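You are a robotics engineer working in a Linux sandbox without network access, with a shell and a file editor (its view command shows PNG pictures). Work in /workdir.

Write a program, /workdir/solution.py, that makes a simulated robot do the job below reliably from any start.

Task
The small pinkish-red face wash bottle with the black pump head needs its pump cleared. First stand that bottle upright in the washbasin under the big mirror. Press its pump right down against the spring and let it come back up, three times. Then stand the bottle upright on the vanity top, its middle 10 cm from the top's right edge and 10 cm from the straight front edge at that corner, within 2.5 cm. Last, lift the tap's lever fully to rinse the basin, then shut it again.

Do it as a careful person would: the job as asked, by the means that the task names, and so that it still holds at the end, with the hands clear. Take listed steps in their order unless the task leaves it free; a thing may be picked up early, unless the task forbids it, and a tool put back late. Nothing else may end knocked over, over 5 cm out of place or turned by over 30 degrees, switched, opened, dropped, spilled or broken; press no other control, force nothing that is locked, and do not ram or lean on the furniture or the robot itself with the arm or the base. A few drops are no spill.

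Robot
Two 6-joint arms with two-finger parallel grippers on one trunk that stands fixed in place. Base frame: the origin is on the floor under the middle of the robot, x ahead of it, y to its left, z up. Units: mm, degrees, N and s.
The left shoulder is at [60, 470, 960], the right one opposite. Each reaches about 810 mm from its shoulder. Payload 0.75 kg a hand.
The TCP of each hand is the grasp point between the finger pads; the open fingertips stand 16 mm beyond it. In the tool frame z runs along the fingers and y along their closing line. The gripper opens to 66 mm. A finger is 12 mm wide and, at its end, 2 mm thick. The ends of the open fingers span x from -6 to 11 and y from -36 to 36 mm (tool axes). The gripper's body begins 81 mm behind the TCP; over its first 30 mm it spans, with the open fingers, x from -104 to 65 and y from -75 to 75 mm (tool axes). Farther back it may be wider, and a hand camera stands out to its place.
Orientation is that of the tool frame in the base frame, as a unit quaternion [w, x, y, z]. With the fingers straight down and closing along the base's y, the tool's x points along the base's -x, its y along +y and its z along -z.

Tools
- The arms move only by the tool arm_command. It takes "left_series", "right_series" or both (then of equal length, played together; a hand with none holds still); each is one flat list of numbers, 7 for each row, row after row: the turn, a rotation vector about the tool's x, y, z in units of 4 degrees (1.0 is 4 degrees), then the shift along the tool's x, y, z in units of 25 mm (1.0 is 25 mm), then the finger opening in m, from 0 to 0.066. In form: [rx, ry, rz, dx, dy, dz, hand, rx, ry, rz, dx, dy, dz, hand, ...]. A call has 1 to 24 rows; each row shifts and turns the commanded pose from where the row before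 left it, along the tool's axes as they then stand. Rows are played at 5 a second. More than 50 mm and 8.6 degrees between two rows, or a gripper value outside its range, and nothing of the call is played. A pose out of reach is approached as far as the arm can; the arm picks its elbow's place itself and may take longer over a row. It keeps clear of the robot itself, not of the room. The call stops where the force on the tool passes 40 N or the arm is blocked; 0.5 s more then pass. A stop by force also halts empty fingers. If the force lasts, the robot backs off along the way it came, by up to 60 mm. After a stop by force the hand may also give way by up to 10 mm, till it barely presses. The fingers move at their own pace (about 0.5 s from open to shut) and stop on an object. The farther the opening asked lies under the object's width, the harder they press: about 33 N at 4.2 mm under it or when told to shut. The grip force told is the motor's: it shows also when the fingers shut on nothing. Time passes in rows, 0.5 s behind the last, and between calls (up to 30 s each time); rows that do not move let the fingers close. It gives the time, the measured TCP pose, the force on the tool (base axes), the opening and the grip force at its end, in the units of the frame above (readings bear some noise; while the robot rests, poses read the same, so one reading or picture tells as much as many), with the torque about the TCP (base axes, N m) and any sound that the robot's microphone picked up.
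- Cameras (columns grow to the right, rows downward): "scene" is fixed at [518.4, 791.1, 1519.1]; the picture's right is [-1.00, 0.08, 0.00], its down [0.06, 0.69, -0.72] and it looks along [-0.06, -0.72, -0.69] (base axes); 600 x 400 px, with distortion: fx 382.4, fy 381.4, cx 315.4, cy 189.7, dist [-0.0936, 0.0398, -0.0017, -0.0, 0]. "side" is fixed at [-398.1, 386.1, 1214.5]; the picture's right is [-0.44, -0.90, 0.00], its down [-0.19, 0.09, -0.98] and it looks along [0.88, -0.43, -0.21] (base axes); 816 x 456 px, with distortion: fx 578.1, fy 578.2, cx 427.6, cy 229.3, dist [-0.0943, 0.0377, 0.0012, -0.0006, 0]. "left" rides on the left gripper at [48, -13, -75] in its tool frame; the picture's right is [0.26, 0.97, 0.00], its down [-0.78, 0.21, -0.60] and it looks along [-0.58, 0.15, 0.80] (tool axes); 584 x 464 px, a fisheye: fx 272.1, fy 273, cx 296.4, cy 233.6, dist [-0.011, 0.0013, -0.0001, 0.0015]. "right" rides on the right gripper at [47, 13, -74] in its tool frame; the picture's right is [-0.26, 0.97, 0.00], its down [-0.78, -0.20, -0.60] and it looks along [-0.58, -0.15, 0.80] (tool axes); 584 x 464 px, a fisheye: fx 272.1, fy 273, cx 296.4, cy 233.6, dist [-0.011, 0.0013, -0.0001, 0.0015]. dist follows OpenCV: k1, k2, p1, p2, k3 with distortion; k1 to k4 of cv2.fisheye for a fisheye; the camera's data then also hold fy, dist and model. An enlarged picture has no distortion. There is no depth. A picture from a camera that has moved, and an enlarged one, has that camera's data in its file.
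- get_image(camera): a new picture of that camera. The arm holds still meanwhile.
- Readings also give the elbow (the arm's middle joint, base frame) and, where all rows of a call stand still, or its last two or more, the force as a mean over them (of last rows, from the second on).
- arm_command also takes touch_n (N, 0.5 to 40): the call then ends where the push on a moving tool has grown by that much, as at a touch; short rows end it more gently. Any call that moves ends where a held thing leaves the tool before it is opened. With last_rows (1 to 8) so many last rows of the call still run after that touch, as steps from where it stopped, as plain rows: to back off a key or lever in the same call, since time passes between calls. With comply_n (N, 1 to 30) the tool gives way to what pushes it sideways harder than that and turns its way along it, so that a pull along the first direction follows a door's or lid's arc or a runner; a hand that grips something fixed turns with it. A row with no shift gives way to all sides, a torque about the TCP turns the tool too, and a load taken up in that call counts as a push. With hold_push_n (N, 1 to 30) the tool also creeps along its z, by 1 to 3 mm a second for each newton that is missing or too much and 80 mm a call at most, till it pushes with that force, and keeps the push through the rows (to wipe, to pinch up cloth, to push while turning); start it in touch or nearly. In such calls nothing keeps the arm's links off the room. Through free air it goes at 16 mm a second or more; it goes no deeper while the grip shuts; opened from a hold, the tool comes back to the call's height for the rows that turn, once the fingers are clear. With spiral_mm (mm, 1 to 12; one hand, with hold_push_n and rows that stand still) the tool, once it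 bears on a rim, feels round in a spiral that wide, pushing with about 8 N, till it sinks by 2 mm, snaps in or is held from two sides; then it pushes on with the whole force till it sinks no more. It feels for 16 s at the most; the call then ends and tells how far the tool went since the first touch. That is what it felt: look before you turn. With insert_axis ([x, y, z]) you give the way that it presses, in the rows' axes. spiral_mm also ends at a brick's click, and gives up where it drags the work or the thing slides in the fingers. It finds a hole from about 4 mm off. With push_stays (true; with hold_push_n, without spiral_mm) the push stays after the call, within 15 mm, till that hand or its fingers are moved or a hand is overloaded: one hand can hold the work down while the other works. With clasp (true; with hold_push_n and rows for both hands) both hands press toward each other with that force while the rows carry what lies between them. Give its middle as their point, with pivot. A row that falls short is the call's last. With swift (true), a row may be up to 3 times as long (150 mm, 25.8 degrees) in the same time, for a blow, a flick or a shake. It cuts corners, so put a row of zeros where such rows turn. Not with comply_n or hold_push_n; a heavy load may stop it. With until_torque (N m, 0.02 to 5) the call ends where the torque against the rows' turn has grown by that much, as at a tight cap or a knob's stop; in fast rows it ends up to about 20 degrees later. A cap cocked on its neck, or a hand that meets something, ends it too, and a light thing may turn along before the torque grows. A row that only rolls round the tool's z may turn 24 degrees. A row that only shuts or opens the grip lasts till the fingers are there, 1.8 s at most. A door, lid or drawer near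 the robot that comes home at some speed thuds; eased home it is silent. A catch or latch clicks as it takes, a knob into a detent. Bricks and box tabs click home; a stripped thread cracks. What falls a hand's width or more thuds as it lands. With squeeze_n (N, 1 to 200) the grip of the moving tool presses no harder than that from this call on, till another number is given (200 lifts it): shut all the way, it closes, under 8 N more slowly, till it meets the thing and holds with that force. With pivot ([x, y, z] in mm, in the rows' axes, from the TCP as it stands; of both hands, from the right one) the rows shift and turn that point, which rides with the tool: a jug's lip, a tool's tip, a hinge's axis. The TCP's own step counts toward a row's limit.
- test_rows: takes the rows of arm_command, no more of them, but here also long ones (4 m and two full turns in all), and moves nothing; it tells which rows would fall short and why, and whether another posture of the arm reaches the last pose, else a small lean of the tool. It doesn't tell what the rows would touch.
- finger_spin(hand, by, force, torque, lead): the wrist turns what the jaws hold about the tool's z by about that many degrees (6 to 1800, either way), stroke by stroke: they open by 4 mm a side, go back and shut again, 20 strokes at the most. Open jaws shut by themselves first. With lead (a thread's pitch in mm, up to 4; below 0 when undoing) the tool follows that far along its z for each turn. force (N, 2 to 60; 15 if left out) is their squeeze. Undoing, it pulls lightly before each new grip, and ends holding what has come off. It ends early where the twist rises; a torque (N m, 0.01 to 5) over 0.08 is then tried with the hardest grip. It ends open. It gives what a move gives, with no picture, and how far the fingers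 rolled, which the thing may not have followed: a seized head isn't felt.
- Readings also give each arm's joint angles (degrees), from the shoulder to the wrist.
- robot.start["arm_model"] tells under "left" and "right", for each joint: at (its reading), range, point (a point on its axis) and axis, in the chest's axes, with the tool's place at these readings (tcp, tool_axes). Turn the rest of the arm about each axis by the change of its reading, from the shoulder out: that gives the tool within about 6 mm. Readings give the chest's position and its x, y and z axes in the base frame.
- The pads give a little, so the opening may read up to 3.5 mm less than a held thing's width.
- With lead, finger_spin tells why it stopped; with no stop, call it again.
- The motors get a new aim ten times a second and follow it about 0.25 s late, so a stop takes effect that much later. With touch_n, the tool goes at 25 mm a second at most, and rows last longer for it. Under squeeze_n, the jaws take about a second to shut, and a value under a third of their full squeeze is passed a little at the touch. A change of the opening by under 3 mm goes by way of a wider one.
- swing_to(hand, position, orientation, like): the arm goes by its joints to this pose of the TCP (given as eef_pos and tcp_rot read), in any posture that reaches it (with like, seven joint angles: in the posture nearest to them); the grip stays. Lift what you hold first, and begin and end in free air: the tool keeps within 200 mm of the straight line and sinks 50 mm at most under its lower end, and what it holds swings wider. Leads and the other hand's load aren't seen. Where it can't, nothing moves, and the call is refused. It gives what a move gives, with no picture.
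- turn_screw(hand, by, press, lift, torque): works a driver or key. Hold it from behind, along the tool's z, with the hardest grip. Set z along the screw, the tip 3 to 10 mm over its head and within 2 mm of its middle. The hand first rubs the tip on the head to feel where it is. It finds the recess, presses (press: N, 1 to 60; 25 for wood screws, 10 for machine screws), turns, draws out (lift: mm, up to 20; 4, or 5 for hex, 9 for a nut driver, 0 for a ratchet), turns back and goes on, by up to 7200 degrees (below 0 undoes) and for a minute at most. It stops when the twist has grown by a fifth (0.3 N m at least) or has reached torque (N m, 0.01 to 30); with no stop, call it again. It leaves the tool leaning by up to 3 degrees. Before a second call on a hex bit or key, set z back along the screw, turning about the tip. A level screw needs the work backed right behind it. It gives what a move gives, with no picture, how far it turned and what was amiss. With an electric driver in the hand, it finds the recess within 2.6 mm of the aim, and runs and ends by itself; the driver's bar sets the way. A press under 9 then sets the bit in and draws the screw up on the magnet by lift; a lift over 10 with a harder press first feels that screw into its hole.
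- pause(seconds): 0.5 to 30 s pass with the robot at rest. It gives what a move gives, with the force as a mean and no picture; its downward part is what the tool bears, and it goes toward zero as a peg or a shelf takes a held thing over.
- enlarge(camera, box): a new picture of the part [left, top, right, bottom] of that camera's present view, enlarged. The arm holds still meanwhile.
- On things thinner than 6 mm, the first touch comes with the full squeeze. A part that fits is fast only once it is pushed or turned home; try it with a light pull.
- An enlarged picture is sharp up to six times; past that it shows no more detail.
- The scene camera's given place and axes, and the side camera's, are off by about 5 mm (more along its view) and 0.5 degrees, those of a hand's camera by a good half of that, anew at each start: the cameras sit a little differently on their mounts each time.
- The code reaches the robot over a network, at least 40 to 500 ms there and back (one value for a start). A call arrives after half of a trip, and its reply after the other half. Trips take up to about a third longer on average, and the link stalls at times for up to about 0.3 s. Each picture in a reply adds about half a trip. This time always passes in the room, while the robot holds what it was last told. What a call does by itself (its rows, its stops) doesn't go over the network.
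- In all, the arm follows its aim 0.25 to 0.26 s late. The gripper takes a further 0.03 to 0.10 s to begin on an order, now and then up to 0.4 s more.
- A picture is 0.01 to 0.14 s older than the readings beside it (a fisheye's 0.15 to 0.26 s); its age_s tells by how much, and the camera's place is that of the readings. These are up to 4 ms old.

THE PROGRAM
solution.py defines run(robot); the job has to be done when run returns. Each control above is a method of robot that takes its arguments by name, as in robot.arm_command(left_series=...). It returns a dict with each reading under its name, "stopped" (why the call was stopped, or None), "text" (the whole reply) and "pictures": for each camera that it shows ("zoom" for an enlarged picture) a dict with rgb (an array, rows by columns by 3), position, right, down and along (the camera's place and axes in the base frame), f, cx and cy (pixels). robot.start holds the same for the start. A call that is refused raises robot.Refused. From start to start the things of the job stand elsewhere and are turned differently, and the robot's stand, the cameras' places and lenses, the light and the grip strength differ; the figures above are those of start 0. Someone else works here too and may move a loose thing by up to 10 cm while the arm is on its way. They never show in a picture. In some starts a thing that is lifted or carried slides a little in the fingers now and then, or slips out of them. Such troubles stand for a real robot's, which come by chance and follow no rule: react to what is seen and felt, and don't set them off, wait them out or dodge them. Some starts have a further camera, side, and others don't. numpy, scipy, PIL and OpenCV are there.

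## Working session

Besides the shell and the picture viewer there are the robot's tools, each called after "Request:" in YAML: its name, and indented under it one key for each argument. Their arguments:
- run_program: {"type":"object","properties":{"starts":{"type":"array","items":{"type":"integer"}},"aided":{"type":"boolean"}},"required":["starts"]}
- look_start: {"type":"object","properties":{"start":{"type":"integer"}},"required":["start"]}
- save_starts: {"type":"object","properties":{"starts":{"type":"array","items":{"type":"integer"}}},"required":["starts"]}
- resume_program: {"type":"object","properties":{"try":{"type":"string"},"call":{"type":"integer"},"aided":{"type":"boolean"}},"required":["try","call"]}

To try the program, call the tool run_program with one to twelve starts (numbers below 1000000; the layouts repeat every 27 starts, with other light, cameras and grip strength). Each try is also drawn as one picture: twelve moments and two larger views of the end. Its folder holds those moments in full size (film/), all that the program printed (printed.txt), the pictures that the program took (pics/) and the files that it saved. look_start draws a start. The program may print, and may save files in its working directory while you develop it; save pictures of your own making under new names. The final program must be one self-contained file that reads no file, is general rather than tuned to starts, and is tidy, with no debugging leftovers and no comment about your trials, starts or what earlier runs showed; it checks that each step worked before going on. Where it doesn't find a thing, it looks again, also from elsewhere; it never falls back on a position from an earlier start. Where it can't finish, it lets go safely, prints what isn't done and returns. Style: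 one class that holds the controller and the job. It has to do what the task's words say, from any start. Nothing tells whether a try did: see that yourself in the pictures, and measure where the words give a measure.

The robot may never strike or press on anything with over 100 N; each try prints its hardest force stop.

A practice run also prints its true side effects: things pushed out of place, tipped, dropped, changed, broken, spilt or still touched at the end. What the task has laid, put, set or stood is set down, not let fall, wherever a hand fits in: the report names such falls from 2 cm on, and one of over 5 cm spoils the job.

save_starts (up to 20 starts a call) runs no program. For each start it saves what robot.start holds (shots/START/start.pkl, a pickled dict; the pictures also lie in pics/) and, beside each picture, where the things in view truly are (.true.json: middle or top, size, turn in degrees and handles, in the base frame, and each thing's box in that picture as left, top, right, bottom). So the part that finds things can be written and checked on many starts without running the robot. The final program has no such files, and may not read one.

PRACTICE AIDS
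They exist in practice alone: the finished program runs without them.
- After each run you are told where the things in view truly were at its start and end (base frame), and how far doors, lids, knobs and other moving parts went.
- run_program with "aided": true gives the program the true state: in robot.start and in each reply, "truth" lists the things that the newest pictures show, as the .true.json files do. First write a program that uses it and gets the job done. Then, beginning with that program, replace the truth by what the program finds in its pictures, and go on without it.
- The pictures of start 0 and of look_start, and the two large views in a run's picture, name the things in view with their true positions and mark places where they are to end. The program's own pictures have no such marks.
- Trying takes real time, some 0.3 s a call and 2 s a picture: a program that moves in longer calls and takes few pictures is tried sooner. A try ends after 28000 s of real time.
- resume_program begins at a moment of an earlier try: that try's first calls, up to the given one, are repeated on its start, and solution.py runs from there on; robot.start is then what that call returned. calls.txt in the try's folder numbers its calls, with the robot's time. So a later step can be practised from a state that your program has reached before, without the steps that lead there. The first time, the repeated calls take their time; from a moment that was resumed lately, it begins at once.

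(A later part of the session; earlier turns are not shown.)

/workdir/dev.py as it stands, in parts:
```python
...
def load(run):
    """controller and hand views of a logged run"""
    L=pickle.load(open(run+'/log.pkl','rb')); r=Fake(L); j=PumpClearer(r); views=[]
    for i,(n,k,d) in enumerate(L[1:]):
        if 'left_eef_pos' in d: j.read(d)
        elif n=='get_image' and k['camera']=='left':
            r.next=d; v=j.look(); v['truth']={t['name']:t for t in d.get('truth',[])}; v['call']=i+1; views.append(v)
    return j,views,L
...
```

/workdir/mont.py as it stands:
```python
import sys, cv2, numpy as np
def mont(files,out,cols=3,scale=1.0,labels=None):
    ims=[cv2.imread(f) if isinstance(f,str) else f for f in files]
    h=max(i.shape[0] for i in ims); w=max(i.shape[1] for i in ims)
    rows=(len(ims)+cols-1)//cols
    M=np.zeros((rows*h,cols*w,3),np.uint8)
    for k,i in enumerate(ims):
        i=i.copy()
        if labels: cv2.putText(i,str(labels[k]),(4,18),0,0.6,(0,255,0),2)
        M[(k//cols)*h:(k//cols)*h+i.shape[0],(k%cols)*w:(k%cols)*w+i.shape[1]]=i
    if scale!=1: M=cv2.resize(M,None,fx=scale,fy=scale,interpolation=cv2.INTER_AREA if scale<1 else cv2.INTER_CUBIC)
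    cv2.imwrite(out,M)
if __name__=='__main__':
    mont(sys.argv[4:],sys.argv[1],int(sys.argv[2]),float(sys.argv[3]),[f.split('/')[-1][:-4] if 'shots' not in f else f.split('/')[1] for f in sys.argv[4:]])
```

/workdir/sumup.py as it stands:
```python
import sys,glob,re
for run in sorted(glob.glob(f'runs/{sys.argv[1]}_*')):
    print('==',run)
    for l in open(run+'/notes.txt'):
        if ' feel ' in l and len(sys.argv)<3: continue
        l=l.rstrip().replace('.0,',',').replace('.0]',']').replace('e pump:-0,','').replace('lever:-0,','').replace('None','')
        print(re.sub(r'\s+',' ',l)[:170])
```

Request:
run_program:
  starts: [5,1,2,3,4,6]
  aided: true

```text
start 5: the program ran to its end; ended at 290 s after 172 calls; force stops 1, the hardest at 40 N; side effects: none; picture: runs/008_start5/film.png
truly, at the start (base frame, mm): face wash bottle middle [581.0, -37.0, 898.0], turned -125.0 degrees; washbasin top [538.0, 295.0, 722.0], turned -90.0 degrees; face wash bottle pump middle [575.0, -33.0, 992.0], slid to -0.0 (shut 0.0, open 13.0); vanity right top top [550.0, -100.0, 830.0], turned -90.0 degrees; washbasin tap lever middle [727.0, 298.0, 937.0], turned to -0.0 degrees (shut 0.0, open 28.0); deodorant can cap middle [574.0, -548.0, 961.0], turned -80.0 degrees; lotion bottle pump middle [617.0, -426.0, 993.0], slid to -0.0 (shut 0.0, open 13.0); sun spray bottle cap middle [568.0, -638.0, 946.0], turned -90.0 degrees; deodorant can cap middle [568.0, -462.0, 856.0], turned -90.0 degrees; deodorant can middle [574.0, -548.0, 863.0], turned -80.0 degrees; hairspray can cap middle [672.0, -550.0, 951.0], turned -90.0 degrees; lotion bottle pump middle [716.0, -418.0, 1033.0], slid to -0.0 (shut 0.0, open 13.0); sun spray bottle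 middle [568.0, -638.0, 856.0], turned -90.0 degrees; deodorant can middle [568.0, -462.0, 811.0], turned -90.0 degrees; lotion bottle middle [624.0, -428.0, 866.0], turned -105.0 degrees
truly, at the end (base frame, mm): face wash bottle middle [528.0, -107.0, 898.0], turned -125.0 degrees; washbasin top [538.0, 295.0, 722.0], turned -90.0 degrees; face wash bottle pump middle [522.0, -103.0, 992.0], slid to -0.0 (shut 0.0, open 13.0); vanity right top top [550.0, -100.0, 830.0], turned -90.0 degrees; washbasin tap lever middle [727.0, 298.0, 937.0], turned to 0.0 degrees (shut 0.0, open 28.0); deodorant can cap middle [574.0, -548.0, 961.0], turned -80.0 degrees; lotion bottle pump middle [617.0, -426.0, 993.0], slid to -0.0 (shut 0.0, open 13.0); sun spray bottle cap middle [568.0, -638.0, 946.0], turned -90.0 degrees; deodorant can cap middle [568.0, -462.0, 856.0], turned -90.0 degrees; deodorant can middle [574.0, -548.0, 863.0], turned -80.0 degrees; hairspray can cap middle [672.0, -550.0, 951.0], turned -90.0 degrees; lotion bottle pump middle [716.0, -418.0, 1033.0], slid to -0.0 (shut 0.0, open 13.0); sun spray bottle middle [568.0, -638.0, 856.0], turned -90.0 degrees; deodorant can middle [568.0, -462.0, 811.0], turned -90.0 degrees; lotion bottle middle [624.0, -428.0, 866.0], turned -105.0 degrees
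truly, parts that move: face wash bottle pump slides from 0 (shut) to 13 (open) mm: -0 at the start, -0 to 13 on the way, -0 at the end; washbasin tap lever turns from 0 (shut) to 28 (open) degrees: -0 at the start, -0 to 28 on the way, 0 at the end; lotion bottle pump slides from 0 (shut) to 13 (open) mm: -0 at the start, -0 to -0 on the way, -0 at the end; hand lotion bottle pump slides from 0 (shut) to 13 (open) mm: -0 at the start, -0 to -0 on the way, -0 at the end; hair claw jaw turns from 0 (shut) to 50 (open) degrees: -0 at the start, -0 to -0 on the way, -0 at the end; micellar water bottle pump slides from 0 (shut) to 13 (open) mm: -0 at the start, -0 to -0 on the way, -0 at the end; mouth rinse bottle flip lid turns from 0 (shut) to 150 (open) degrees: -0 at the start, -0 to -0 on the way, -0 at the end; hand soap bottle pump slides from 0 (shut) to 13 (open) mm: -0 at the start, -0 to -0 on the way, -0 at the end

start 1: the program ran to its end; ended at 249 s after 165 calls; force stops 1, the hardest at 40 N; side effects: none; picture: runs/008_start1/film.png
truly, at the start (base frame, mm): face wash bottle middle [533.0, -34.0, 898.0], turned 3.0 degrees; washbasin top [488.0, 295.0, 722.0], turned -90.0 degrees; face wash bottle pump middle [533.0, -41.0, 992.0], slid to -0.0 (shut 0.0, open 13.0); vanity right top top [500.0, -100.0, 830.0], turned -90.0 degrees; washbasin tap lever middle [677.0, 298.0, 937.0], turned to -0.0 degrees (shut 0.0, open 28.0); deodorant can cap middle [524.0, -548.0, 961.0], turned -80.0 degrees; lotion bottle pump middle [567.0, -426.0, 993.0], slid to -0.0 (shut 0.0, open 13.0); sun spray bottle cap middle [518.0, -638.0, 946.0], turned -90.0 degrees; deodorant can cap middle [518.0, -462.0, 856.0], turned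 -90.0 degrees; deodorant can middle [524.0, -548.0, 863.0], turned -80.0 degrees; hairspray can cap middle [622.0, -550.0, 951.0], turned -90.0 degrees; lotion bottle pump middle [666.0, -418.0, 1033.0], slid to -0.0 (shut 0.0, open 13.0); lotion bottle middle [574.0, -428.0, 866.0], turned -105.0 degrees; sun spray bottle middle [518.0, -638.0, 856.0], turned -90.0 degrees; deodorant can middle [518.0, -462.0, 811.0], turned -90.0 degrees; dry shampoo can cap middle [678.0, -605.0, 991.0], turned -90.0 degrees
truly, at the end (base frame, mm): face wash bottle middle [478.0, -113.0, 898.0], turned -3.0 degrees; washbasin top [488.0, 295.0, 722.0], turned -90.0 degrees; face wash bottle pump middle [477.0, -119.0, 992.0], slid to -0.0 (shut 0.0, open 13.0); vanity right top top [500.0, -100.0, 830.0], turned -90.0 degrees; washbasin tap lever middle [677.0, 298.0, 937.0], turned to 0.0 degrees (shut 0.0, open 28.0); deodorant can cap middle [524.0, -548.0, 961.0], turned -80.0 degrees; lotion bottle pump middle [567.0, -426.0, 993.0], slid to -0.0 (shut 0.0, open 13.0); sun spray bottle cap middle [518.0, -638.0, 946.0], turned -90.0 degrees; deodorant can cap middle [518.0, -462.0, 856.0], turned -90.0 degrees; deodorant can middle [524.0, -548.0, 863.0], turned -80.0 degrees; hairspray can cap middle [622.0, -550.0, 951.0], turned -90.0 degrees; lotion bottle pump middle [666.0, -418.0, 1033.0], slid to -0.0 (shut 0.0, open 13.0); lotion bottle middle [574.0, -428.0, 866.0], turned -105.0 degrees; hair claw jaw middle [678.0, 367.0, 856.0], turned to -0.0 degrees (shut 0.0, open 50.0); sun spray bottle middle [518.0, -638.0, 856.0], turned -90.0 degrees; deodorant can middle [518.0, -462.0, 811.0], turned -90.0 degrees
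truly, parts that move: face wash bottle pump slides from 0 (shut) to 13 (open) mm: -0 at the start, -0 to 13 on the way, -0 at the end; washbasin tap lever turns from 0 (shut) to 28 (open) degrees: -0 at the start, -0 to 28 on the way, 0 at the end; lotion bottle pump slides from 0 (shut) to 13 (open) mm: -0 at the start, -0 to -0 on the way, -0 at the end; hair claw jaw turns from 0 (shut) to 50 (open) degrees: -0 at the start, -0 to -0 on the way, -0 at the end; hand lotion bottle pump slides from 0 (shut) to 13 (open) mm: -0 at the start, -0 to -0 on the way, -0 at the end; micellar water bottle pump slides from 0 (shut) to 13 (open) mm: -0 at the start, -0 to -0 on the way, -0 at the end; mouth rinse bottle flip lid turns from 0 (shut) to 150 (open) degrees: -0 at the start, -0 to -0 on the way, -0 at the end

start 2: the program ran to its end; ended at 270 s after 175 calls; force stops 1, the hardest at 40 N; side effects: none; picture: runs/008_start2/film.png
truly, at the start (base frame, mm): face wash bottle middle [530.0, 14.0, 898.0], turned -40.0 degrees; washbasin top [488.0, 345.0, 722.0], turned -90.0 degrees; face wash bottle pump middle [526.0, 9.0, 992.0], slid to -0.0 (shut 0.0, open 13.0); vanity right top top [500.0, -50.0, 830.0], turned -90.0 degrees; washbasin tap lever middle [677.0, 348.0, 937.0], turned to -0.0 degrees (shut 0.0, open 28.0); deodorant can cap middle [524.0, -498.0, 961.0], turned -80.0 degrees; sun spray bottle cap middle [518.0, -588.0, 946.0], turned -90.0 degrees; lotion bottle pump middle [567.0, -376.0, 993.0], slid to -0.0 (shut 0.0, open 13.0); deodorant can cap middle [518.0, -412.0, 856.0], turned -90.0 degrees; deodorant can middle [524.0, -498.0, 863.0], turned -80.0 degrees; hairspray can cap middle [622.0,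 -500.0, 951.0], turned -90.0 degrees; sun spray bottle middle [518.0, -588.0, 856.0], turned -90.0 degrees; lotion bottle pump middle [666.0, -368.0, 1033.0], slid to -0.0 (shut 0.0, open 13.0); lotion bottle middle [574.0, -378.0, 866.0], turned -105.0 degrees; dry shampoo can cap middle [678.0, -555.0, 991.0], turned -90.0 degrees; deodorant can middle [518.0, -412.0, 811.0], turned -90.0 degrees
truly, at the end (base frame, mm): face wash bottle middle [480.0, -56.0, 898.0], turned -52.0 degrees; washbasin top [488.0, 345.0, 722.0], turned -90.0 degrees; face wash bottle pump middle [474.0, -60.0, 992.0], slid to -0.0 (shut 0.0, open 13.0); vanity right top top [500.0, -50.0, 830.0], turned -90.0 degrees; washbasin tap lever middle [677.0, 348.0, 937.0], turned to 0.0 degrees (shut 0.0, open 28.0); deodorant can cap middle [524.0, -498.0, 961.0], turned -80.0 degrees; sun spray bottle cap middle [518.0, -588.0, 946.0], turned -90.0 degrees; lotion bottle pump middle [567.0, -376.0, 993.0], slid to -0.0 (shut 0.0, open 13.0); deodorant can cap middle [518.0, -412.0, 856.0], turned -90.0 degrees; deodorant can middle [524.0, -498.0, 863.0], turned -80.0 degrees; hairspray can cap middle [622.0, -500.0, 951.0], turned -90.0 degrees; sun spray bottle middle [518.0, -588.0, 856.0], turned -90.0 degrees; lotion bottle pump middle [666.0, -368.0, 1033.0], slid to -0.0 (shut 0.0, open 13.0); hair claw jaw middle [678.0, 417.0, 856.0], turned to -0.0 degrees (shut 0.0, open 50.0); lotion bottle middle [574.0, -378.0, 866.0], turned -105.0 degrees; dry shampoo can cap middle [678.0, -555.0, 991.0], turned -90.0 degrees
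truly, parts that move: face wash bottle pump slides from 0 (shut) to 13 (open) mm: -0 at the start, -0 to 13 on the way, -0 at the end; washbasin tap lever turns from 0 (shut) to 28 (open) degrees: -0 at the start, -0 to 28 on the way, 0 at the end; lotion bottle pump slides from 0 (shut) to 13 (open) mm: -0 at the start, -0 to -0 on the way, -0 at the end; hair claw jaw turns from 0 (shut) to 50 (open) degrees: -0 at the start, -0 to -0 on the way, -0 at the end; hand lotion bottle pump slides from 0 (shut) to 13 (open) mm: -0 at the start, -0 to -0 on the way, -0 at the end; micellar water bottle pump slides from 0 (shut) to 13 (open) mm: -0 at the start, -0 to -0 on the way, -0 at the end; mouth rinse bottle flip lid turns from 0 (shut) to 150 (open) degrees: -0 at the start, -0 to -0 on the way, -0 at the end; hand soap bottle pump slides from 0 (shut) to 13 (open) mm: -0 at the start, -0 to -0 on the way, -0 at the end

start 3: the program ran to its end; ended at 188 s after 118 calls; force stops 0; side effects: none; picture: runs/008_start3/film.png
truly, at the start (base frame, mm): face wash bottle middle [538.0, -90.0, 898.0], turned 175.0 degrees; washbasin top [488.0, 245.0, 722.0], turned -90.0 degrees; face wash bottle pump middle [539.0, -83.0, 992.0], slid to -0.0 (shut 0.0, open 13.0); vanity right top top [500.0, -150.0, 830.0], turned -90.0 degrees; washbasin tap lever middle [677.0, 248.0, 937.0], turned to -0.0 degrees (shut 0.0, open 28.0); lotion bottle pump middle [567.0, -476.0, 993.0], slid to -0.0 (shut 0.0, open 13.0); deodorant can cap middle [524.0, -598.0, 961.0], turned -80.0 degrees; deodorant can cap middle [518.0, -512.0, 856.0], turned -90.0 degrees; sun spray bottle cap middle [518.0, -688.0, 946.0], turned -90.0 degrees; lotion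 bottle pump middle [666.0, -468.0, 1033.0], slid to -0.0 (shut 0.0, open 13.0); deodorant can middle [524.0, -598.0, 863.0], turned -80.0 degrees; hairspray can cap middle [622.0, -600.0, 951.0], turned -90.0 degrees; lotion bottle middle [574.0, -478.0, 866.0], turned -105.0 degrees; deodorant can middle [518.0, -512.0, 811.0], turned -90.0 degrees; sun spray bottle middle [518.0, -688.0, 856.0], turned -90.0 degrees
truly, at the end (base frame, mm): face wash bottle middle [478.0, 255.0, 790.0], turned -169.0 degrees; washbasin top [488.0, 245.0, 722.0], turned -90.0 degrees; face wash bottle pump middle [476.0, 261.0, 884.0], slid to -0.0 (shut 0.0, open 13.0); vanity right top top [500.0, -150.0, 830.0], turned -90.0 degrees; washbasin tap lever middle [677.0, 248.0, 937.0], turned to -0.0 degrees (shut 0.0, open 28.0); lotion bottle pump middle [567.0, -476.0, 993.0], slid to -0.0 (shut 0.0, open 13.0); hand lotion bottle pump middle [695.0, 502.0, 1029.0], slid to -0.0 (shut 0.0, open 13.0); deodorant can cap middle [524.0, -598.0, 961.0], turned -80.0 degrees; hair claw jaw middle [678.0, 317.0, 856.0], turned to -0.0 degrees (shut 0.0, open 50.0); hair claw middle [696.0, 319.0, 858.0], turned -82.0 degrees; micellar water bottle pump middle [689.0, 563.0, 1036.0], slid to -0.0 (shut 0.0, open 13.0); hand lotion bottle middle [697.0, 495.0, 917.0], turned -165.0 degrees; washbasin plug middle [600.0, 585.0, 846.0], turned -90.0 degrees; micellar water bottle middle [695.0, 560.0, 920.0], turned -115.0 degrees; deodorant can cap middle [518.0, -512.0, 856.0], turned -90.0 degrees; sun spray bottle cap middle [518.0, -688.0, 946.0], turned -90.0 degrees
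truly, parts that move: face wash bottle pump slides from 0 (shut) to 13 (open) mm: -0 at the start, -0 to 13 on the way, -0 at the end; washbasin tap lever turns from 0 (shut) to 28 (open) degrees: -0 at the start, -0 to -0 on the way, -0 at the end; lotion bottle pump slides from 0 (shut) to 13 (open) mm: -0 at the start, -0 to -0 on the way, -0 at the end; hand lotion bottle pump slides from 0 (shut) to 13 (open) mm: -0 at the start, -0 to -0 on the way, -0 at the end; hair claw jaw turns from 0 (shut) to 50 (open) degrees: -0 at the start, -0 to -0 on the way, -0 at the end; micellar water bottle pump slides from 0 (shut) to 13 (open) mm: -0 at the start, -0 to -0 on the way, -0 at the end; hand soap bottle pump slides from 0 (shut) to 13 (open) mm: -0 at the start, -0 to -0 on the way, -0 at the end; mouth rinse bottle flip lid turns from 0 (shut) to 150 (open) degrees: -0 at the start, -0 to -0 on the way, -0 at the end
EXC ^^^^^^^^^^^^^^^^^^^^^^^^^^^^^^^^^^^^^^^^^^^^^^^^^^^^^^^^^^^^^^^^
  File "solution.py", line 643, in stand_at
    if not self.locate():
           ~~~~~~~~~~~^^
  File "solution.py", line 568, in locate
    raise RuntimeError("the bottle is not to be seen")
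RuntimeError: the bottle is not to be seen

start 4: the program ran to its end; ended at 233 s after 167 calls; force stops 1, the hardest at 40 N; side effects: none; picture: runs/008_start4/film.png
truly, at the start (base frame, mm): face wash bottle middle [531.0, 1.0, 898.0], turned -150.0 degrees; washbasin top [488.0, 345.0, 722.0], turned -90.0 degrees; face wash bottle pump middle [528.0, 7.0, 992.0], slid to -0.0 (shut 0.0, open 13.0); vanity right top top [500.0, -50.0, 830.0], turned -90.0 degrees; washbasin tap lever middle [677.0, 348.0, 937.0], turned to -0.0 degrees (shut 0.0, open 28.0); deodorant can cap middle [524.0, -498.0, 961.0], turned -80.0 degrees; sun spray bottle cap middle [518.0, -588.0, 946.0], turned -90.0 degrees; lotion bottle pump middle [567.0, -376.0, 993.0], slid to -0.0 (shut 0.0, open 13.0); deodorant can cap middle [518.0, -412.0, 856.0], turned -90.0 degrees; deodorant can middle [524.0, -498.0, 863.0], turned -80.0 degrees; hairspray can cap middle [622.0, -500.0, 951.0], turned -90.0 degrees; sun spray bottle middle [518.0, -588.0, 856.0], turned -90.0 degrees; lotion bottle pump middle [666.0, -368.0, 1033.0], slid to -0.0 (shut 0.0, open 13.0); dry shampoo can cap middle [678.0, -555.0, 991.0], turned -90.0 degrees; lotion bottle middle [574.0, -378.0, 866.0], turned -105.0 degrees; deodorant can middle [518.0, -412.0, 811.0], turned -90.0 degrees
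truly, at the end (base frame, mm): face wash bottle middle [475.0, -61.0, 898.0], turned -159.0 degrees; washbasin top [488.0, 345.0, 722.0], turned -90.0 degrees; face wash bottle pump middle [472.0, -55.0, 992.0], slid to -0.0 (shut 0.0, open 13.0); vanity right top top [500.0, -50.0, 830.0], turned -90.0 degrees; washbasin tap lever middle [677.0, 348.0, 937.0], turned to -0.0 degrees (shut 0.0, open 28.0); deodorant can cap middle [524.0, -498.0, 961.0], turned -80.0 degrees; sun spray bottle cap middle [518.0, -588.0, 946.0], turned -90.0 degrees; lotion bottle pump middle [567.0, -376.0, 993.0], slid to -0.0 (shut 0.0, open 13.0); deodorant can cap middle [518.0, -412.0, 856.0], turned -90.0 degrees; deodorant can middle [524.0, -498.0, 863.0], turned -80.0 degrees; hairspray can cap middle [622.0, -500.0, 951.0], turned -90.0 degrees; sun spray bottle middle [518.0, -588.0, 856.0], turned -90.0 degrees; lotion bottle pump middle [666.0, -368.0, 1033.0], slid to -0.0 (shut 0.0, open 13.0); hair claw jaw middle [678.0, 417.0, 856.0], turned to -0.0 degrees (shut 0.0, open 50.0); dry shampoo can cap middle [678.0, -555.0, 991.0], turned -90.0 degrees; lotion bottle middle [574.0, -378.0, 866.0], turned -105.0 degrees
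truly, parts that move: face wash bottle pump slides from 0 (shut) to 13 (open) mm: -0 at the start, -0 to 13 on the way, -0 at the end; washbasin tap lever turns from 0 (shut) to 28 (open) degrees: -0 at the start, -0 to 28 on the way, -0 at the end; lotion bottle pump slides from 0 (shut) to 13 (open) mm: -0 at the start, -0 to -0 on the way, -0 at the end; hair claw jaw turns from 0 (shut) to 50 (open) degrees: -0 at the start, -0 to -0 on the way, -0 at the end; hand lotion bottle pump slides from 0 (shut) to 13 (open) mm: -0 at the start, -0 to -0 on the way, -0 at the end; micellar water bottle pump slides from 0 (shut) to 13 (open) mm: -0 at the start, -0 to -0 on the way, -0 at the end; mouth rinse bottle flip lid turns from 0 (shut) to 150 (open) degrees: -0 at the start, -0 to -0 on the way, -0 at the end; hand soap bottle pump slides from 0 (shut) to 13 (open) mm: -0 at the start, -0 to -0 on the way, -0 at the end

start 6: the program ran to its end; ended at 235 s after 162 calls; force stops 0; side effects: none; picture: runs/008_start6/film.png
truly, at the start (base frame, mm): face wash bottle middle [530.0, 31.0, 898.0], turned -166.0 degrees; washbasin top [488.0, 345.0, 722.0], turned -90.0 degrees; face wash bottle pump middle [528.0, 38.0, 992.0], slid to -0.0 (shut 0.0, open 13.0); vanity right top top [500.0, -50.0, 830.0], turned -90.0 degrees; washbasin tap lever middle [677.0, 348.0, 937.0], turned to -0.0 degrees (shut 0.0, open 28.0); deodorant can cap middle [524.0, -498.0, 961.0], turned -80.0 degrees; sun spray bottle cap middle [518.0, -588.0, 946.0], turned -90.0 degrees; lotion bottle pump middle [567.0, -376.0, 993.0], slid to -0.0 (shut 0.0, open 13.0); deodorant can cap middle [518.0, -412.0, 856.0], turned -90.0 degrees; deodorant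 can middle [524.0, -498.0, 863.0], turned -80.0 degrees; hairspray can cap middle [622.0, -500.0, 951.0], turned -90.0 degrees; lotion bottle pump middle [666.0, -368.0, 1033.0], slid to -0.0 (shut 0.0, open 13.0); sun spray bottle middle [518.0, -588.0, 856.0], turned -90.0 degrees; lotion bottle middle [574.0, -378.0, 866.0], turned -105.0 degrees; dry shampoo can cap middle [678.0, -555.0, 991.0], turned -90.0 degrees; deodorant can middle [518.0, -412.0, 811.0], turned -90.0 degrees
truly, at the end (base frame, mm): face wash bottle middle [487.0, 343.0, 790.0], turned -165.0 degrees; washbasin top [488.0, 345.0, 722.0], turned -90.0 degrees; face wash bottle pump middle [485.0, 349.0, 884.0], slid to -0.0 (shut 0.0, open 13.0); vanity right top top [500.0, -50.0, 830.0], turned -90.0 degrees; washbasin tap lever middle [677.0, 348.0, 937.0], turned to -0.0 degrees (shut 0.0, open 28.0); hair claw jaw middle [678.0, 417.0, 856.0], turned to -0.0 degrees (shut 0.0, open 50.0); hair claw middle [696.0, 419.0, 858.0], turned -82.0 degrees; deodorant can cap middle [524.0, -498.0, 961.0], turned -80.0 degrees; hand lotion bottle middle [697.0, 595.0, 917.0], turned -165.0 degrees; sun spray bottle cap middle [518.0, -588.0, 946.0], turned -90.0 degrees; washbasin plug middle [600.0, 685.0, 846.0], turned -90.0 degrees; lotion bottle pump middle [567.0, -376.0, 993.0], slid to -0.0 (shut 0.0, open 13.0); hand lotion bottle pump middle [695.0, 602.0, 1029.0], slid to -0.0 (shut 0.0, open 13.0); micellar water bottle middle [695.0, 660.0, 920.0], turned -115.0 degrees; deodorant can cap middle [518.0, -412.0, 856.0], turned -90.0 degrees; deodorant can middle [524.0, -498.0, 863.0], turned -80.0 degrees
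truly, parts that move: face wash bottle pump slides from 0 (shut) to 13 (open) mm: -0 at the start, -0 to 13 on the way, -0 at the end; washbasin tap lever turns from 0 (shut) to 28 (open) degrees: -0 at the start, -0 to -0 on the way, -0 at the end; lotion bottle pump slides from 0 (shut) to 13 (open) mm: -0 at the start, -0 to -0 on the way, -0 at the end; hair claw jaw turns from 0 (shut) to 50 (open) degrees: -0 at the start, -0 to -0 on the way, -0 at the end; hand lotion bottle pump slides from 0 (shut) to 13 (open) mm: -0 at the start, -0 to -0 on the way, -0 at the end; micellar water bottle pump slides from 0 (shut) to 13 (open) mm: -0 at the start, -0 to -0 on the way, -0 at the end; mouth rinse bottle flip lid turns from 0 (shut) to 150 (open) degrees: -0 at the start, -0 to -0 on the way, -0 at the end
EXC ) * 100 + heading(self.yaw + 90) * 100, 10)
    ~~~~~~~~~~~~~^^^^^^^^^^^^^^^^^^^^^^^^^^^^^^^^^^^^^^^^^^^^^^^^^^^^^^^^^^^^^^^^^^^^^^^^^^
  File "solution.py", line 654, in stand_at
    raise RuntimeError("the bottle would not stand at its place")
RuntimeError: the bottle would not stand at its place
```

```bash
cd /workdir && python3 sumup.py 008 | cut -c1-130 | grep -v " carry " | head -170
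```

```text
== runs/008_start1
24 calibrated [ 0. -0.5 -0.2 -4.6 -1.3 0.3 -0.2 0.1 0. -3.9 0.3 0.5] 2158 1418 717 0.42 | bottle:[533, -34, 898],0 
24 drain [549.5 309.8 728.7] 0.69 | bottle:[533, -34, 898],0 
24 corner [ 399.6 -198.8 836.1] 1.4 0.83 | bottle:[533, -34, 898],0 
24 bottle [553.1 -20.7 836.2] 0.48 | bottle:[533, -34, 898],0 
27 locate [552.2 -19.9 837.1] 0.67 | bottle:[533, -34, 898],0 
30 at bottle True [ 0.1 -0. 0.1] [-0.7 1.4 1.3] 0.62 | bottle:[533, -34, 898],0 
34 hold [66. 1.9 43. ] 0.91 0.72 0.63 47.9 | bottle:[535, -34, 971],0 
37 hold [68.3 2.5 42.9] 1.45 1.56 0.6 47.9 | bottle:[484, 297, 972],1 
39 hold [69. 0.7 38.5] 4.73 4.65 0.55 47.9 | bottle:[485, 292, 817],2 
45 set down True [ 2. -1.4 2.2] | bottle:[485, 295, 791],2 
50 locate [499.7 302.9 726.9] 0.69 | bottle:[486, 291, 790],0 
54 pump [499.1 304.3 727.1] 0.57 0.56 | bottle:[486, 291, 790],0 
67 pressed True [ 2.3 0.2 -12.7] | bottle:[487, 290, 791],1 e pump:13, 
79 pressed True [ 1.8 -0.4 -12.8] | bottle:[487, 290, 791],1 e pump:13, 
91 pressed True [ 1.8 -0.1 -12.7] | bottle:[487, 289, 791],1 e pump:13, 
97 locate [500.7 301.3 727.4] 0.69 | bottle:[487, 290, 790],0 
100 at bottle True [ 1.3 0.3 -0.1] [-2. 2.3 0.9] 0.56 | bottle:[487, 290, 790],0 
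103 hold [69. -0.3 37.5] 2.62 3.06 0.62 47.6 | bottle:[490, 291, 971],1 
105 hold [70.7 -0.1 39.3] 3.2 2.65 0.63 47.6 | bottle:[478, -108, 967],2 
107 hold [71. -0.2 40.1] 0.67 0.59 0.62 47.6 | bottle:[478, -111, 921],1 
113 set down True [ 1.3 -1.6 1. ] | bottle:[477, -112, 899],0 
118 locate [ 498.5 -100.6 837.2] 0.68 | bottle:[478, -113, 898],0 
125 lever [610.3 316.1 971.1] [-3.2 1.7 1.3] 0.62 | bottle:[478, -113, 898],0 
128 lever held 25.5 [ 0.3 -1. -1.4] | bottle:[478, -113, 898],0 lever:0,
 !! 141 stopped in row 2 (left hand): the force on the tool passed its limit at 40 N (the readings are from after the stop); the c
141 lever up True 25.99 | bottle:[478, -113, 898],0 lever:28,
155 lever down True 0.11 | bottle:[478, -113, 898],0 
164 lever after [ 0.3 0.3 -0.2] 0.65 | bottle:[478, -113, 898],0 lever:0,
== runs/008_start2
24 calibrated [ 0. 0.1 -0. 1.7 1.8 -1.8 0.2 -0. -0. -0.3 2.2 2.1] 1678 952 565 0.48 | bottle:[530, 14, 898],0 
24 drain [530.3 339.7 721.8] 0.72 | bottle:[530, 14, 898],0 
24 corner [ 364.9 -165.1 826. ] -0.17 0.85 | bottle:[530, 14, 898],0 
24 bottle [522.2 6.3 827.5] 0.47 | bottle:[530, 14, 898],0 
27 locate [521.6 5.1 828.4] 0.67 | bottle:[530, 14, 898],0 
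32 at bottle True [-0.5 -1.3 -1.4] [-0.5 1.7 2.8] 0.62 | bottle:[530, 14, 898],0 
36 hold [67.2 1.6 40.1] 1.28 1.62 0.63 48.2 | bottle:[531, 15, 965],1 
39 hold [71.9 1.3 34.2] 2.05 2.55 0.63 45.7 | bottle:[479, 351, 965],1 
41 hold [72.8 3. 40.7] 6.53 6.19 0.63 45.7 | bottle:[485, 345, 814],2 
48 set down True [ 3.1 -2.7 -2.4] | bottle:[487, 341, 792],3 
53 locate [480. 334.3 721.4] 0.69 | bottle:[485, 343, 790],0 
57 pump [477.7 337.4 721. ] 0.57 0.59 | bottle:[485, 343, 790],0 
71 pressed True [ 2.2 0.4 -12.7] | bottle:[486, 342, 791],1 e pump:13, 
86 pressed True [ 2. -0.4 -12.8] | bottle:[486, 342, 791],1 e pump:13, 
99 pressed True [ 2.1 -0.6 -13.1] | bottle:[485, 343, 790],0 e pump:13, 
105 locate [479.6 335.8 721. ] 0.73 | bottle:[485, 343, 790],0 
109 at bottle True [ 2. -1.7 -0.2] [-1.2 0.2 2.6] 0.53 | bottle:[485, 343, 790],0 
112 hold [70.3 0.7 39.6] 1.52 1.21 0.6 47.5 | bottle:[483, 346, 965],1 
114 hold [71.6 -0.6 39.1] 0.93 0.97 0.61 47.5 | bottle:[478, -58, 971],2 
116 hold [70.7 -0.8 36.1] 1.73 2.3 0.59 46.8 | bottle:[476, -59, 919],2 
122 set down True [4. 1.1 5.7] | bottle:[477, -58, 899],3 
127 locate [471.2 -66.4 828.3] 0.67 | bottle:[480, -56, 898],0 
134 lever [595. 341.6 964. ] [ 0.7 -1. 1.3] 0.65 | bottle:[480, -56, 898],0 
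138 lever held 25.6 [ 1.1 -0.9 0.6] | bottle:[480, -56, 898],0 lever:0,
 !! 151 stopped in row 2 (left hand): the force on the tool passed its limit at 40 N (the readings are from after the stop); the c
151 lever up True 25.34 | bottle:[480, -56, 898],0 lever:28,
165 lever down True -0.38 | bottle:[480, -56, 898],0 
174 lever after [ 0.1 -0. -0.3] 0.66 | bottle:[480, -56, 898],0 lever:0,
== runs/008_start3
24 calibrated [ 0. 0.2 -0.3 2.8 0.7 -1.3 -0.2 -0.1 -0.1 0.7 0.8 0.1] 2252 1466 877 0.43 | bottle:[538, -90, 898],0 
24 drain [533.7 235.7 722.4] 0.62 | bottle:[538, -90, 898],0 
24 corner [ 363.7 -263.1 827.7] -1.28 0.67 | bottle:[538, -90, 898],0 
24 bottle [ 530.6 -103.5 825. ] 0.38 | bottle:[538, -90, 898],0 
27 locate [ 529.6 -103.7 827.3] 0.65 | bottle:[538, -90, 898],0 
31 at bottle True [ 1.7 -1.3 1. ] [-0.6 2.5 0.9] 0.6 | bottle:[538, -90, 898],0 
35 hold [93. 6.6 63.5] 5.3 5.08 0.64 44.5 | bottle:[534, -83, 939],4 
38 hold [91.1 6.3 65.6] 2.75 2.58 0.61 44.3 | bottle:[479, 249, 971],1 
40 hold [93.2 6. 63.3] 4.35 4.95 0.58 44.3 | bottle:[482, 244, 814],4 
47 set down True [ 1. -2.3 -1.3] | bottle:[484, 247, 791],1 
52 locate [480.2 234.6 719.9] 0.7 | bottle:[482, 246, 790],0 
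56 pump [479.7 235.8 720.2] 0.14 0.56 | bottle:[482, 246, 790],0 
70 pressed True [ 1.7 -1.3 -11.7] | bottle:[484, 245, 791],1 e pump:13, 
86 pressed True [ 1.9 -1.7 -11.8] | bottle:[482, 246, 790],0 e pump:13, 
98 pressed True [ 1.8 -0.7 -11.7] | bottle:[483, 246, 791],1 e pump:13, 
104 locate [480.2 234.4 720.3] 0.71 | bottle:[483, 246, 790],0 
108 at bottle True [0.7 0.2 1.6] [-2. 1.9 0.4] 0.52 | bottle:[483, 246, 790],0 
 !! 110 stopped in row 12 (left hand): the held thing left the tool; the commanded pose is now the measured one
110 SLIPPED [477.5 235.5 901.2] stopped in row 12 (left hand): the held thing left the tool; the commanded pose is now the measure
115 locate [370.3 320. 829.2] 0.19 | bottle:[478, 255, 790],0 
118 locate [521.4 122.9 834.5] 0.09 | bottle:[478, 255, 790],0 
Traceback (most recent call last):
 File "solution.py", line 775, in run
 try: _run(r)
 ~~~~^^^
 File "solution.py", line 752, in run
 PumpClearer(robot).work()
 ~~~~~~~~~~~~~~~~~~~~~~~^^
 File "solution.py", line 746, in work
 self.onto_top()
 ~~~~~~~~~~~~~^^
 File "solution.py", line 700, in onto_top
 self.stand_at(self.corner + heading(self.yaw) * 100 + heading(self.yaw + 90) * 100, 10)
 ~~~~~~~~~~~~~^^^^^^^^^^^^^^^^^^^^^^^^^^^^^^^^^^^^^^^^^^^^^^^^^^^^^^^^^^^^^^^^^^^^^^^^^^
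 File "solution.py", line 643, in stand_at
 if not self.locate():
 ~~~~~~~~~~~^^
 File "solution.py", line 568, in locate
 raise RuntimeError("the bottle is not to be seen")
RuntimeError: the bottle is not to be seen
== runs/008_start4
24 calibrated [-0.1 -0.3 0.3 -1.5 -0. 0.3 -0. -0.1 -0.2 -3.2 4.5 3.4] 1958 1217 696 0.4 | bottle:[531, 1, 898],0 
24 drain [538.5 351.7 723.7] 0.71 | bottle:[531, 1, 898],0 
24 corner [ 380.4 -154.5 829.5] 0.26 0.86 | bottle:[531, 1, 898],0 
24 bottle [536.6 6.2 830.2] 0.47 | bottle:[531, 1, 898],0 
27 locate [535.6 5.4 831.2] 0.61 | bottle:[531, 1, 898],0 
30 at bottle True [ 1. -0.3 -1.9] [-0. 0.8 1.2] 0.56 | bottle:[531, 1, 898],0 
34 hold [66.6 2.3 40.4] 0.77 0.91 0.57 48.0 | bottle:[534, 2, 972],0 
37 hold [67.6 2.9 39.5] 0.75 0.92 0.55 47.4 | bottle:[484, 348, 969],1 
39 hold [70.7 2.9 44.4] 5.25 5.22 0.53 47.4 | bottle:[484, 344, 818],1 
47 set down True [ 3.2 -1.7 -3.1] | bottle:[488, 341, 792],6 
52 locate [486.7 350.1 722.8] 0.66 | bottle:[484, 347, 790],0 
56 pump [486.3 351.1 722.5] 0.49 0.53 | bottle:[484, 347, 790],0 
68 pressed True [ 2.2 -0.1 -12.4] | bottle:[486, 347, 791],1 e pump:13, 
80 pressed True [ 2.6 -0.3 -12.5] | bottle:[486, 347, 791],1 e pump:13, 
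94 pressed True [ 2.6 -0.2 -12.3] | bottle:[487, 346, 791],1 e pump:13, 
100 locate [487.9 349.8 722.7] 0.62 | bottle:[485, 346, 790],0 
103 at bottle True [ 0.1 -0.4 1.2] [-1. 1.3 1.5] 0.52 | bottle:[485, 346, 790],0 
106 hold [70. 2.4 42.1] 1.63 1.45 0.55 47.7 | bottle:[486, 347, 970],0 
108 hold [69.7 2.5 40.8] 1.42 1.85 0.57 47.7 | bottle:[477, -58, 965],2 
110 hold [71.3 2.4 40.5] 0.07 0.83 0.58 47.7 | bottle:[477, -58, 920],0 
116 set down True [ 1.5 -1.7 2.7] | bottle:[475, -61, 899],0 
121 locate [479.6 -55.7 831.9] 0.66 | bottle:[475, -61, 898],0 
128 lever [601.1 355.7 966. ] [-1.3 0.7 1.3] 0.64 | bottle:[475, -61, 898],0 
131 lever held 25.4 [ 0.1 -1.4 0.9] | bottle:[475, -61, 898],0 lever:0.1,
 !! 143 stopped in row 2 (left hand): the force on the tool passed its limit at 40 N (the readings are from after the stop); the c
143 lever up True 25.78 | bottle:[475, -61, 898],0 lever:28,
157 lever down True 0.25 | bottle:[475, -61, 898],0 
166 lever after [ 0.5 0.3 -0.4] 0.65 | bottle:[475, -61, 898],0 
== runs/008_start5
24 calibrated [-0. 0.7 -0.5 1.7 -0.8 -2.2 -0.2 0.2 0.1 -3.2 5.4 -3.3] 2001 1296 741 0.38 | bottle:[581, -37, 898],0 
24 drain [589.3 289.4 719.6] 0.77 | bottle:[581, -37, 898],0 
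24 corner [ 425.8 -213.5 824.9] 0.17 0.82 | bottle:[581, -37, 898],0 
24 bottle [583.4 -45.8 823. ] 0.4 | bottle:[581, -37, 898],0 
27 locate [582.3 -45.3 824.8] 0.6 | bottle:[581, -37, 898],0 
30 at bottle True [-2.3 -0.5 -1.4] [ 0.4 -0.2 2.3] 0.59 | bottle:[581, -37, 898],0 
34 hold [66.2 0.2 41. ] 0.55 1.4 0.6 48.8 | bottle:[577, -37, 970],1 
38 hold [71.3 0.5 46.8] 2.53 2.06 0.56 48.8 | bottle:[530, 297, 960],2 
40 hold [69.8 1.6 47.2] 0.38 0.65 0.54 48.8 | bottle:[536, 293, 817],0 
47 set down True [ 3.1 -0.9 0.3] | bottle:[535, 295, 791],0 
52 locate [539.1 285.7 718.6] 0.58 | bottle:[534, 295, 790],0 
56 pump [539.1 285.9 718.6] 1.0 0.45 | bottle:[534, 295, 790],0 
68 pressed True [ 1.5 -0.1 -12.7] | bottle:[535, 295, 791],1 e pump:13, 
80 pressed True [ 2.2 -0.7 -12.7] | bottle:[535, 294, 791],1 e pump:13, 
98 pressed True [ 1.3 -0.5 -13.1] | bottle:[535, 295, 790],0 e pump:13, 
104 locate [538.8 287.5 718.6] 0.58 | bottle:[535, 295, 790],0 
109 at bottle True [-1. -1.2 -0.4] [-1.6 1.8 0.9] 0.51 | bottle:[535, 295, 790],0 
112 hold [71.3 1.7 45.7] 2.47 2.37 0.55 48.8 | bottle:[534, 296, 966],2 
114 hold [74.2 0.5 47.3] 1.27 1.19 0.6 47.6 | bottle:[512, -88, 963],1 
116 hold [74.1 1.3 48.3] 2.08 2.23 0.57 47.6 | bottle:[520, -94, 924],1 
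120 set down True [ 1.7 -1.3 0.3] | bottle:[527, -108, 899],0 
125 locate [ 528.6 -114.9 824.6] 0.61 | bottle:[528, -107, 898],0 
132 lever [656.5 290.9 960.1] [ 3.2 -1.7 -0.5] 0.65 | bottle:[528, -107, 898],0 
137 lever held 25.7 [-0.2 -0.4 1.9] | bottle:[528, -107, 898],0 lever:0.1,
 !! 148 stopped in row 2 (left hand): the force on the tool passed its limit at 40 N (the readings are from after the stop); the c
148 lever up True 25.61 | bottle:[528, -107, 898],0 lever:28,
162 lever down True -0.06 | bottle:[528, -107, 898],0 
171 lever after [-0.2 0.2 -0.3] 0.64 | bottle:[528, -107, 898],0 lever:0,
== runs/008_start6
24 calibrated [ 0. 0.1 0.2 -1.3 1.5 2.1 -0. -0. -0. -0.5 1.3 -0.5] 2139 1233 717 0.44 | bottle:[530, 31, 898],0 
24 drain [531.2 349. 721.7] 0.65 | bottle:[530, 31, 898],0 
24 corner [ 376. -159.1 827.2] 1.55 0.83 | bottle:[530, 31, 898],0 
24 bottle [529.6 33.6 827.9] 0.41 | bottle:[530, 31, 898],0 
27 locate [527.9 34.7 829.5] 0.66 | bottle:[530, 31, 898],0 
32 at bottle True [1.4 1.5 2. ] [ 0.3 -1.8 2.3] 0.62 | bottle:[530, 31, 898],0 
36 hold [69.2 2.1 43.2] 0.57 0.65 0.62 48.6 | bottle:[532, 30, 970],1 
39 hold [68.9 2.2 44.4] 1.38 1.12 0.55 48.6 | bottle:[481, 345, 967],1 
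41 hold [69.4 2.4 44.1] 0.24 0.08 0.52 48.6 | bottle:[484, 343, 814],1 
47 set down True [ 3.6 -0.8 1.4] | bottle:[486, 344, 791],0 
52 locate [481. 345.8 721.8] 0.62 | bottle:[486, 343, 790],0 
56 pump [481.8 343.5 721.6] 1.31 0.52 | bottle:[486, 343, 790],0 
```

```bash
cd /workdir && sed -n '/pressed/,$p' runs/008_start6/notes.txt | grep -v feel | cut -c1-140 | head -30; python3 - <<'E'
import pickle,numpy as np
L=pickle.load(open('/workdir/runs/008_start3/log.pkl','rb'))
for i in list(range(32,41))+list(range(108,114)):
    n,k,d=L[i]
    T={t['name']:t for t in d.get('truth',[])}
    b=T.get('face wash bottle',{})
    print(i,n,d.get('time'),d.get('left_eef_pos'),d.get('left_finger_gap'),d.get('left_grip_force'),b.get('centre'),b.get('tilt'),[k for k in d if 'sound' in k or 'mic' in k])
print(L[110][2]['text'][-500:])
E
```

```text
70 pressed True [  2.4  -0.8 -14.5]  | bottle:[487.0, 343.0, 791.0],1 e pump:13.0,  lever:-0.0,
82 pressed True [  2.2  -0.5 -14.4]  | bottle:[487.0, 343.0, 791.0],1 e pump:13.0,  lever:-0.0,
94 pressed True [  2.2  -0.6 -14.5]  | bottle:[488.0, 343.0, 791.0],1 e pump:13.0,  lever:-0.0,
100 locate [482.5 345.  721.1] 0.61  | bottle:[487.0, 343.0, 790.0],0 e pump:-0.0,  lever:-0.0,
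103 at bottle True [ 1.9 -1.2 -0.3] [-0.6 -0.2  4.6] 0.48  | bottle:[487.0, 343.0, 790.0],0 e pump:-0.0,  lever:-0.0,
108 locate [483.1 344.6 721. ] 0.61  | bottle:[487.0, 343.0, 790.0],0 e pump:-0.0,  lever:-0.0,
111 at bottle True [ 0.1  0.5 -0.3] [-1.5  0.5  3.6] 0.5  | bottle:[487.0, 343.0, 790.0],0 e pump:-0.0,  lever:-0.0,
116 locate [482.2 345.1 721.5] 0.62  | bottle:[487.0, 343.0, 790.0],0 e pump:-0.0,  lever:-0.0,
119 at bottle True [ 1.2 -1.1  1.3] [-1.6  0.9  1.7] 0.48  | bottle:[487.0, 343.0, 790.0],0 e pump:-0.0,  lever:-0.0,
124 locate [482.9 344.4 721.5] 0.61  | bottle:[487.0, 343.0, 790.0],0 e pump:-0.0,  lever:-0.0,
127 at bottle True [-0.  -0.5 -0.7] [-1.3  0.6  3.6] 0.5  | bottle:[487.0, 343.0, 790.0],0 e pump:-0.0,  lever:-0.0,
132 locate [482.6 345.1 721.4] 0.62  | bottle:[487.0, 343.0, 790.0],0 e pump:-0.0,  lever:-0.0,
135 at bottle True [ 2.1 -0.3 -0.6] [-0.7 -0.2  3.6] 0.48  | bottle:[487.0, 343.0, 790.0],0 e pump:-0.0,  lever:-0.0,
140 locate [482.7 344.9 721.5] 0.62  | bottle:[487.0, 343.0, 790.0],0 e pump:-0.0,  lever:-0.0,
143 at bottle True [ 0.9 -1.1  0.2] [-0.7 -0.   4.7] 0.48  | bottle:[487.0, 343.0, 790.0],0 e pump:-0.0,  lever:-0.0,
148 locate [482.8 345.  721. ] 0.61  | bottle:[487.0, 343.0, 790.0],0 e pump:-0.0,  lever:-0.0,
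151 at bottle True [ 0.6  0.4 -0.1] [-1.4  0.4  3.8] 0.5  | bottle:[487.0, 343.0, 790.0],0 e pump:-0.0,  lever:-0.0,
156 locate [482.7 345.4 721.4] 0.61  | bottle:[487.0, 343.0, 790.0],0 e pump:-0.0,  lever:-0.0,
159 at bottle True [ 0.6 -1.4  0.5] [-2.3  0.7  1.3] 0.48  | bottle:[487.0, 343.0, 790.0],0 e pump:-0.0,  lever:-0.0,
Traceback (most recent call last):
  File "solution.py", line 775, in run
    try: _run(r)
         ~~~~^^^
  File "solution.py", line 752, in run
    PumpClearer(robot).work()
    ~~~~~~~~~~~~~~~~~~~~~~~^^
  File "solution.py", line 746, in work
    self.onto_top()
    ~~~~~~~~~~~~~^^
  File "solution.py", line 700, in onto_top
32 arm_command 58.3 [536.5, -101.3, 908.4] 46.3 32.4 [540.0, -89.0, 899.0] 0 []
33 arm_command 60.8 [527.1, -91.3, 956.3] 44.5 32.5 [532.0, -82.0, 916.0] 2 []
34 arm_command 62.4 [528.2, -91.7, 978.7] 44.5 33.1 [534.0, -83.0, 939.0] 4 []
35 get_image None None None None [534.0, -83.0, 939.0] 4 []
36 arm_command 68.1 [481.4, 240.8, 1017.8] 44.3 32.6 [484.0, 247.0, 980.0] 1 []
37 arm_command 69.4 [476.2, 241.8, 1008.3] 44.3 32.4 [479.0, 249.0, 971.0] 1 []
38 get_image None None None None [479.0, 249.0, 971.0] 1 []
39 arm_command 73.3 [477.8, 234.4, 851.7] 44.3 32.4 [482.0, 244.0, 814.0] 4 []
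40 get_image None None None None [482.0, 244.0, 814.0] 4 []
108 get_image None None None None [483.0, 246.0, 790.0] 0 []
109 arm_command 170.8 [474.4, 235.1, 799.6] 47.0 33.4 [484.0, 247.0, 791.0] 1 []
110 arm_command 173.9 [477.4, 238.2, 978.3] 0.0 25.9 [478.0, 255.0, 790.0] 0 []
111 arm_command 175.0 [477.3, 238.2, 977.8] 0.0 25.2 [478.0, 255.0, 790.0] 0 []
112 arm_command 177.6 [477.1, 238.0, 978.0] 65.9 0.1 [478.0, 255.0, 790.0] 0 []
113 arm_command 180.6 [443.0, 302.2, 1042.0] 65.9 0.1 [478.0, 255.0, 790.0] 0 []
e: [-0.6, 0.0, 1.0]
right_mean force: [-0.3, -0.49, 0.8]
right_moment: [0.02, -0.02, 0.02]
right_finger_gap: 66.1
right_grip_force: 0.1
right_joint angles: [0.3, -19.1, 0.0, 90.7, -0.4, 108.9, -0.1]
right_elbow: [17.9, -469.9, 1262.9]
left joints allow a turn about the tool's z of: [70.0, -280.0]
chest position: [-0.0, 0.0, 960.0]
chest axes: [[1.0, 0.0, 0.0], [0.0, 1.0, 0.0], [0.0, 0.0, 1.0]]
stopped in row 12 (left hand): the held thing left the tool; the commanded pose is now the measured one
```

```bash
cd /workdir && python3 - <<'E'
import pickle,numpy as np,cv2
from mont import mont
L=pickle.load(open('/workdir/runs/008_start3/log.pkl','rb'))
ims=[L[i][2]['pictures']['left']['rgb'][:,:,::-1] for i in (31,35,108)]
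import glob
fs=sorted(glob.glob('runs/008_start3/film/*')); print(fs)
ims+=[cv2.resize(cv2.imread(f),(584,389)) for f in fs[3:6]]
mont(ims,'v/a.png',3)
for n,k,d in L[1:]:
    t=d.get('text','')
    for w in ('thud','sound','heard','click'):
        if w in t: print(d.get('time'),[l for l in t.split('\n') if w in l])
print(list(L[110][2].keys()))
E
```

```text
['runs/008_start3/film/00_0s.png', 'runs/008_start3/film/01_16s.png', 'runs/008_start3/film/02_29s.png', 'runs/008_start3/film/03_55s.png', 'runs/008_start3/film/04_68s.png', 'runs/008_start3/film/05_86s.png', 'runs/008_start3/film/06_97s.png', 'runs/008_start3/film/07_114s.png', 'runs/008_start3/film/08_129s.png', 'runs/008_start3/film/09_151s.png', 'runs/008_start3/film/10_169s.png', 'runs/008_start3/film/11_188s.png']
['stopped', 'text', 'time', 'left_eef_pos', 'left_tcp_rot', 'left_force', 'left_mean force', 'left_moment', 'left_finger_gap', 'left_grip_force', 'left_joint angles', 'left_elbow', 'right_eef_pos', 'right_tcp_rot', 'right_force', 'right_mean force', 'right_moment', 'right_finger_gap', 'right_grip_force', 'right_joint angles', 'right_elbow', "left joints allow a turn about the tool's z of", 'chest position', 'chest axes', 'stopped in row 12 (left hand)', 'truth', 'pictures']
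```

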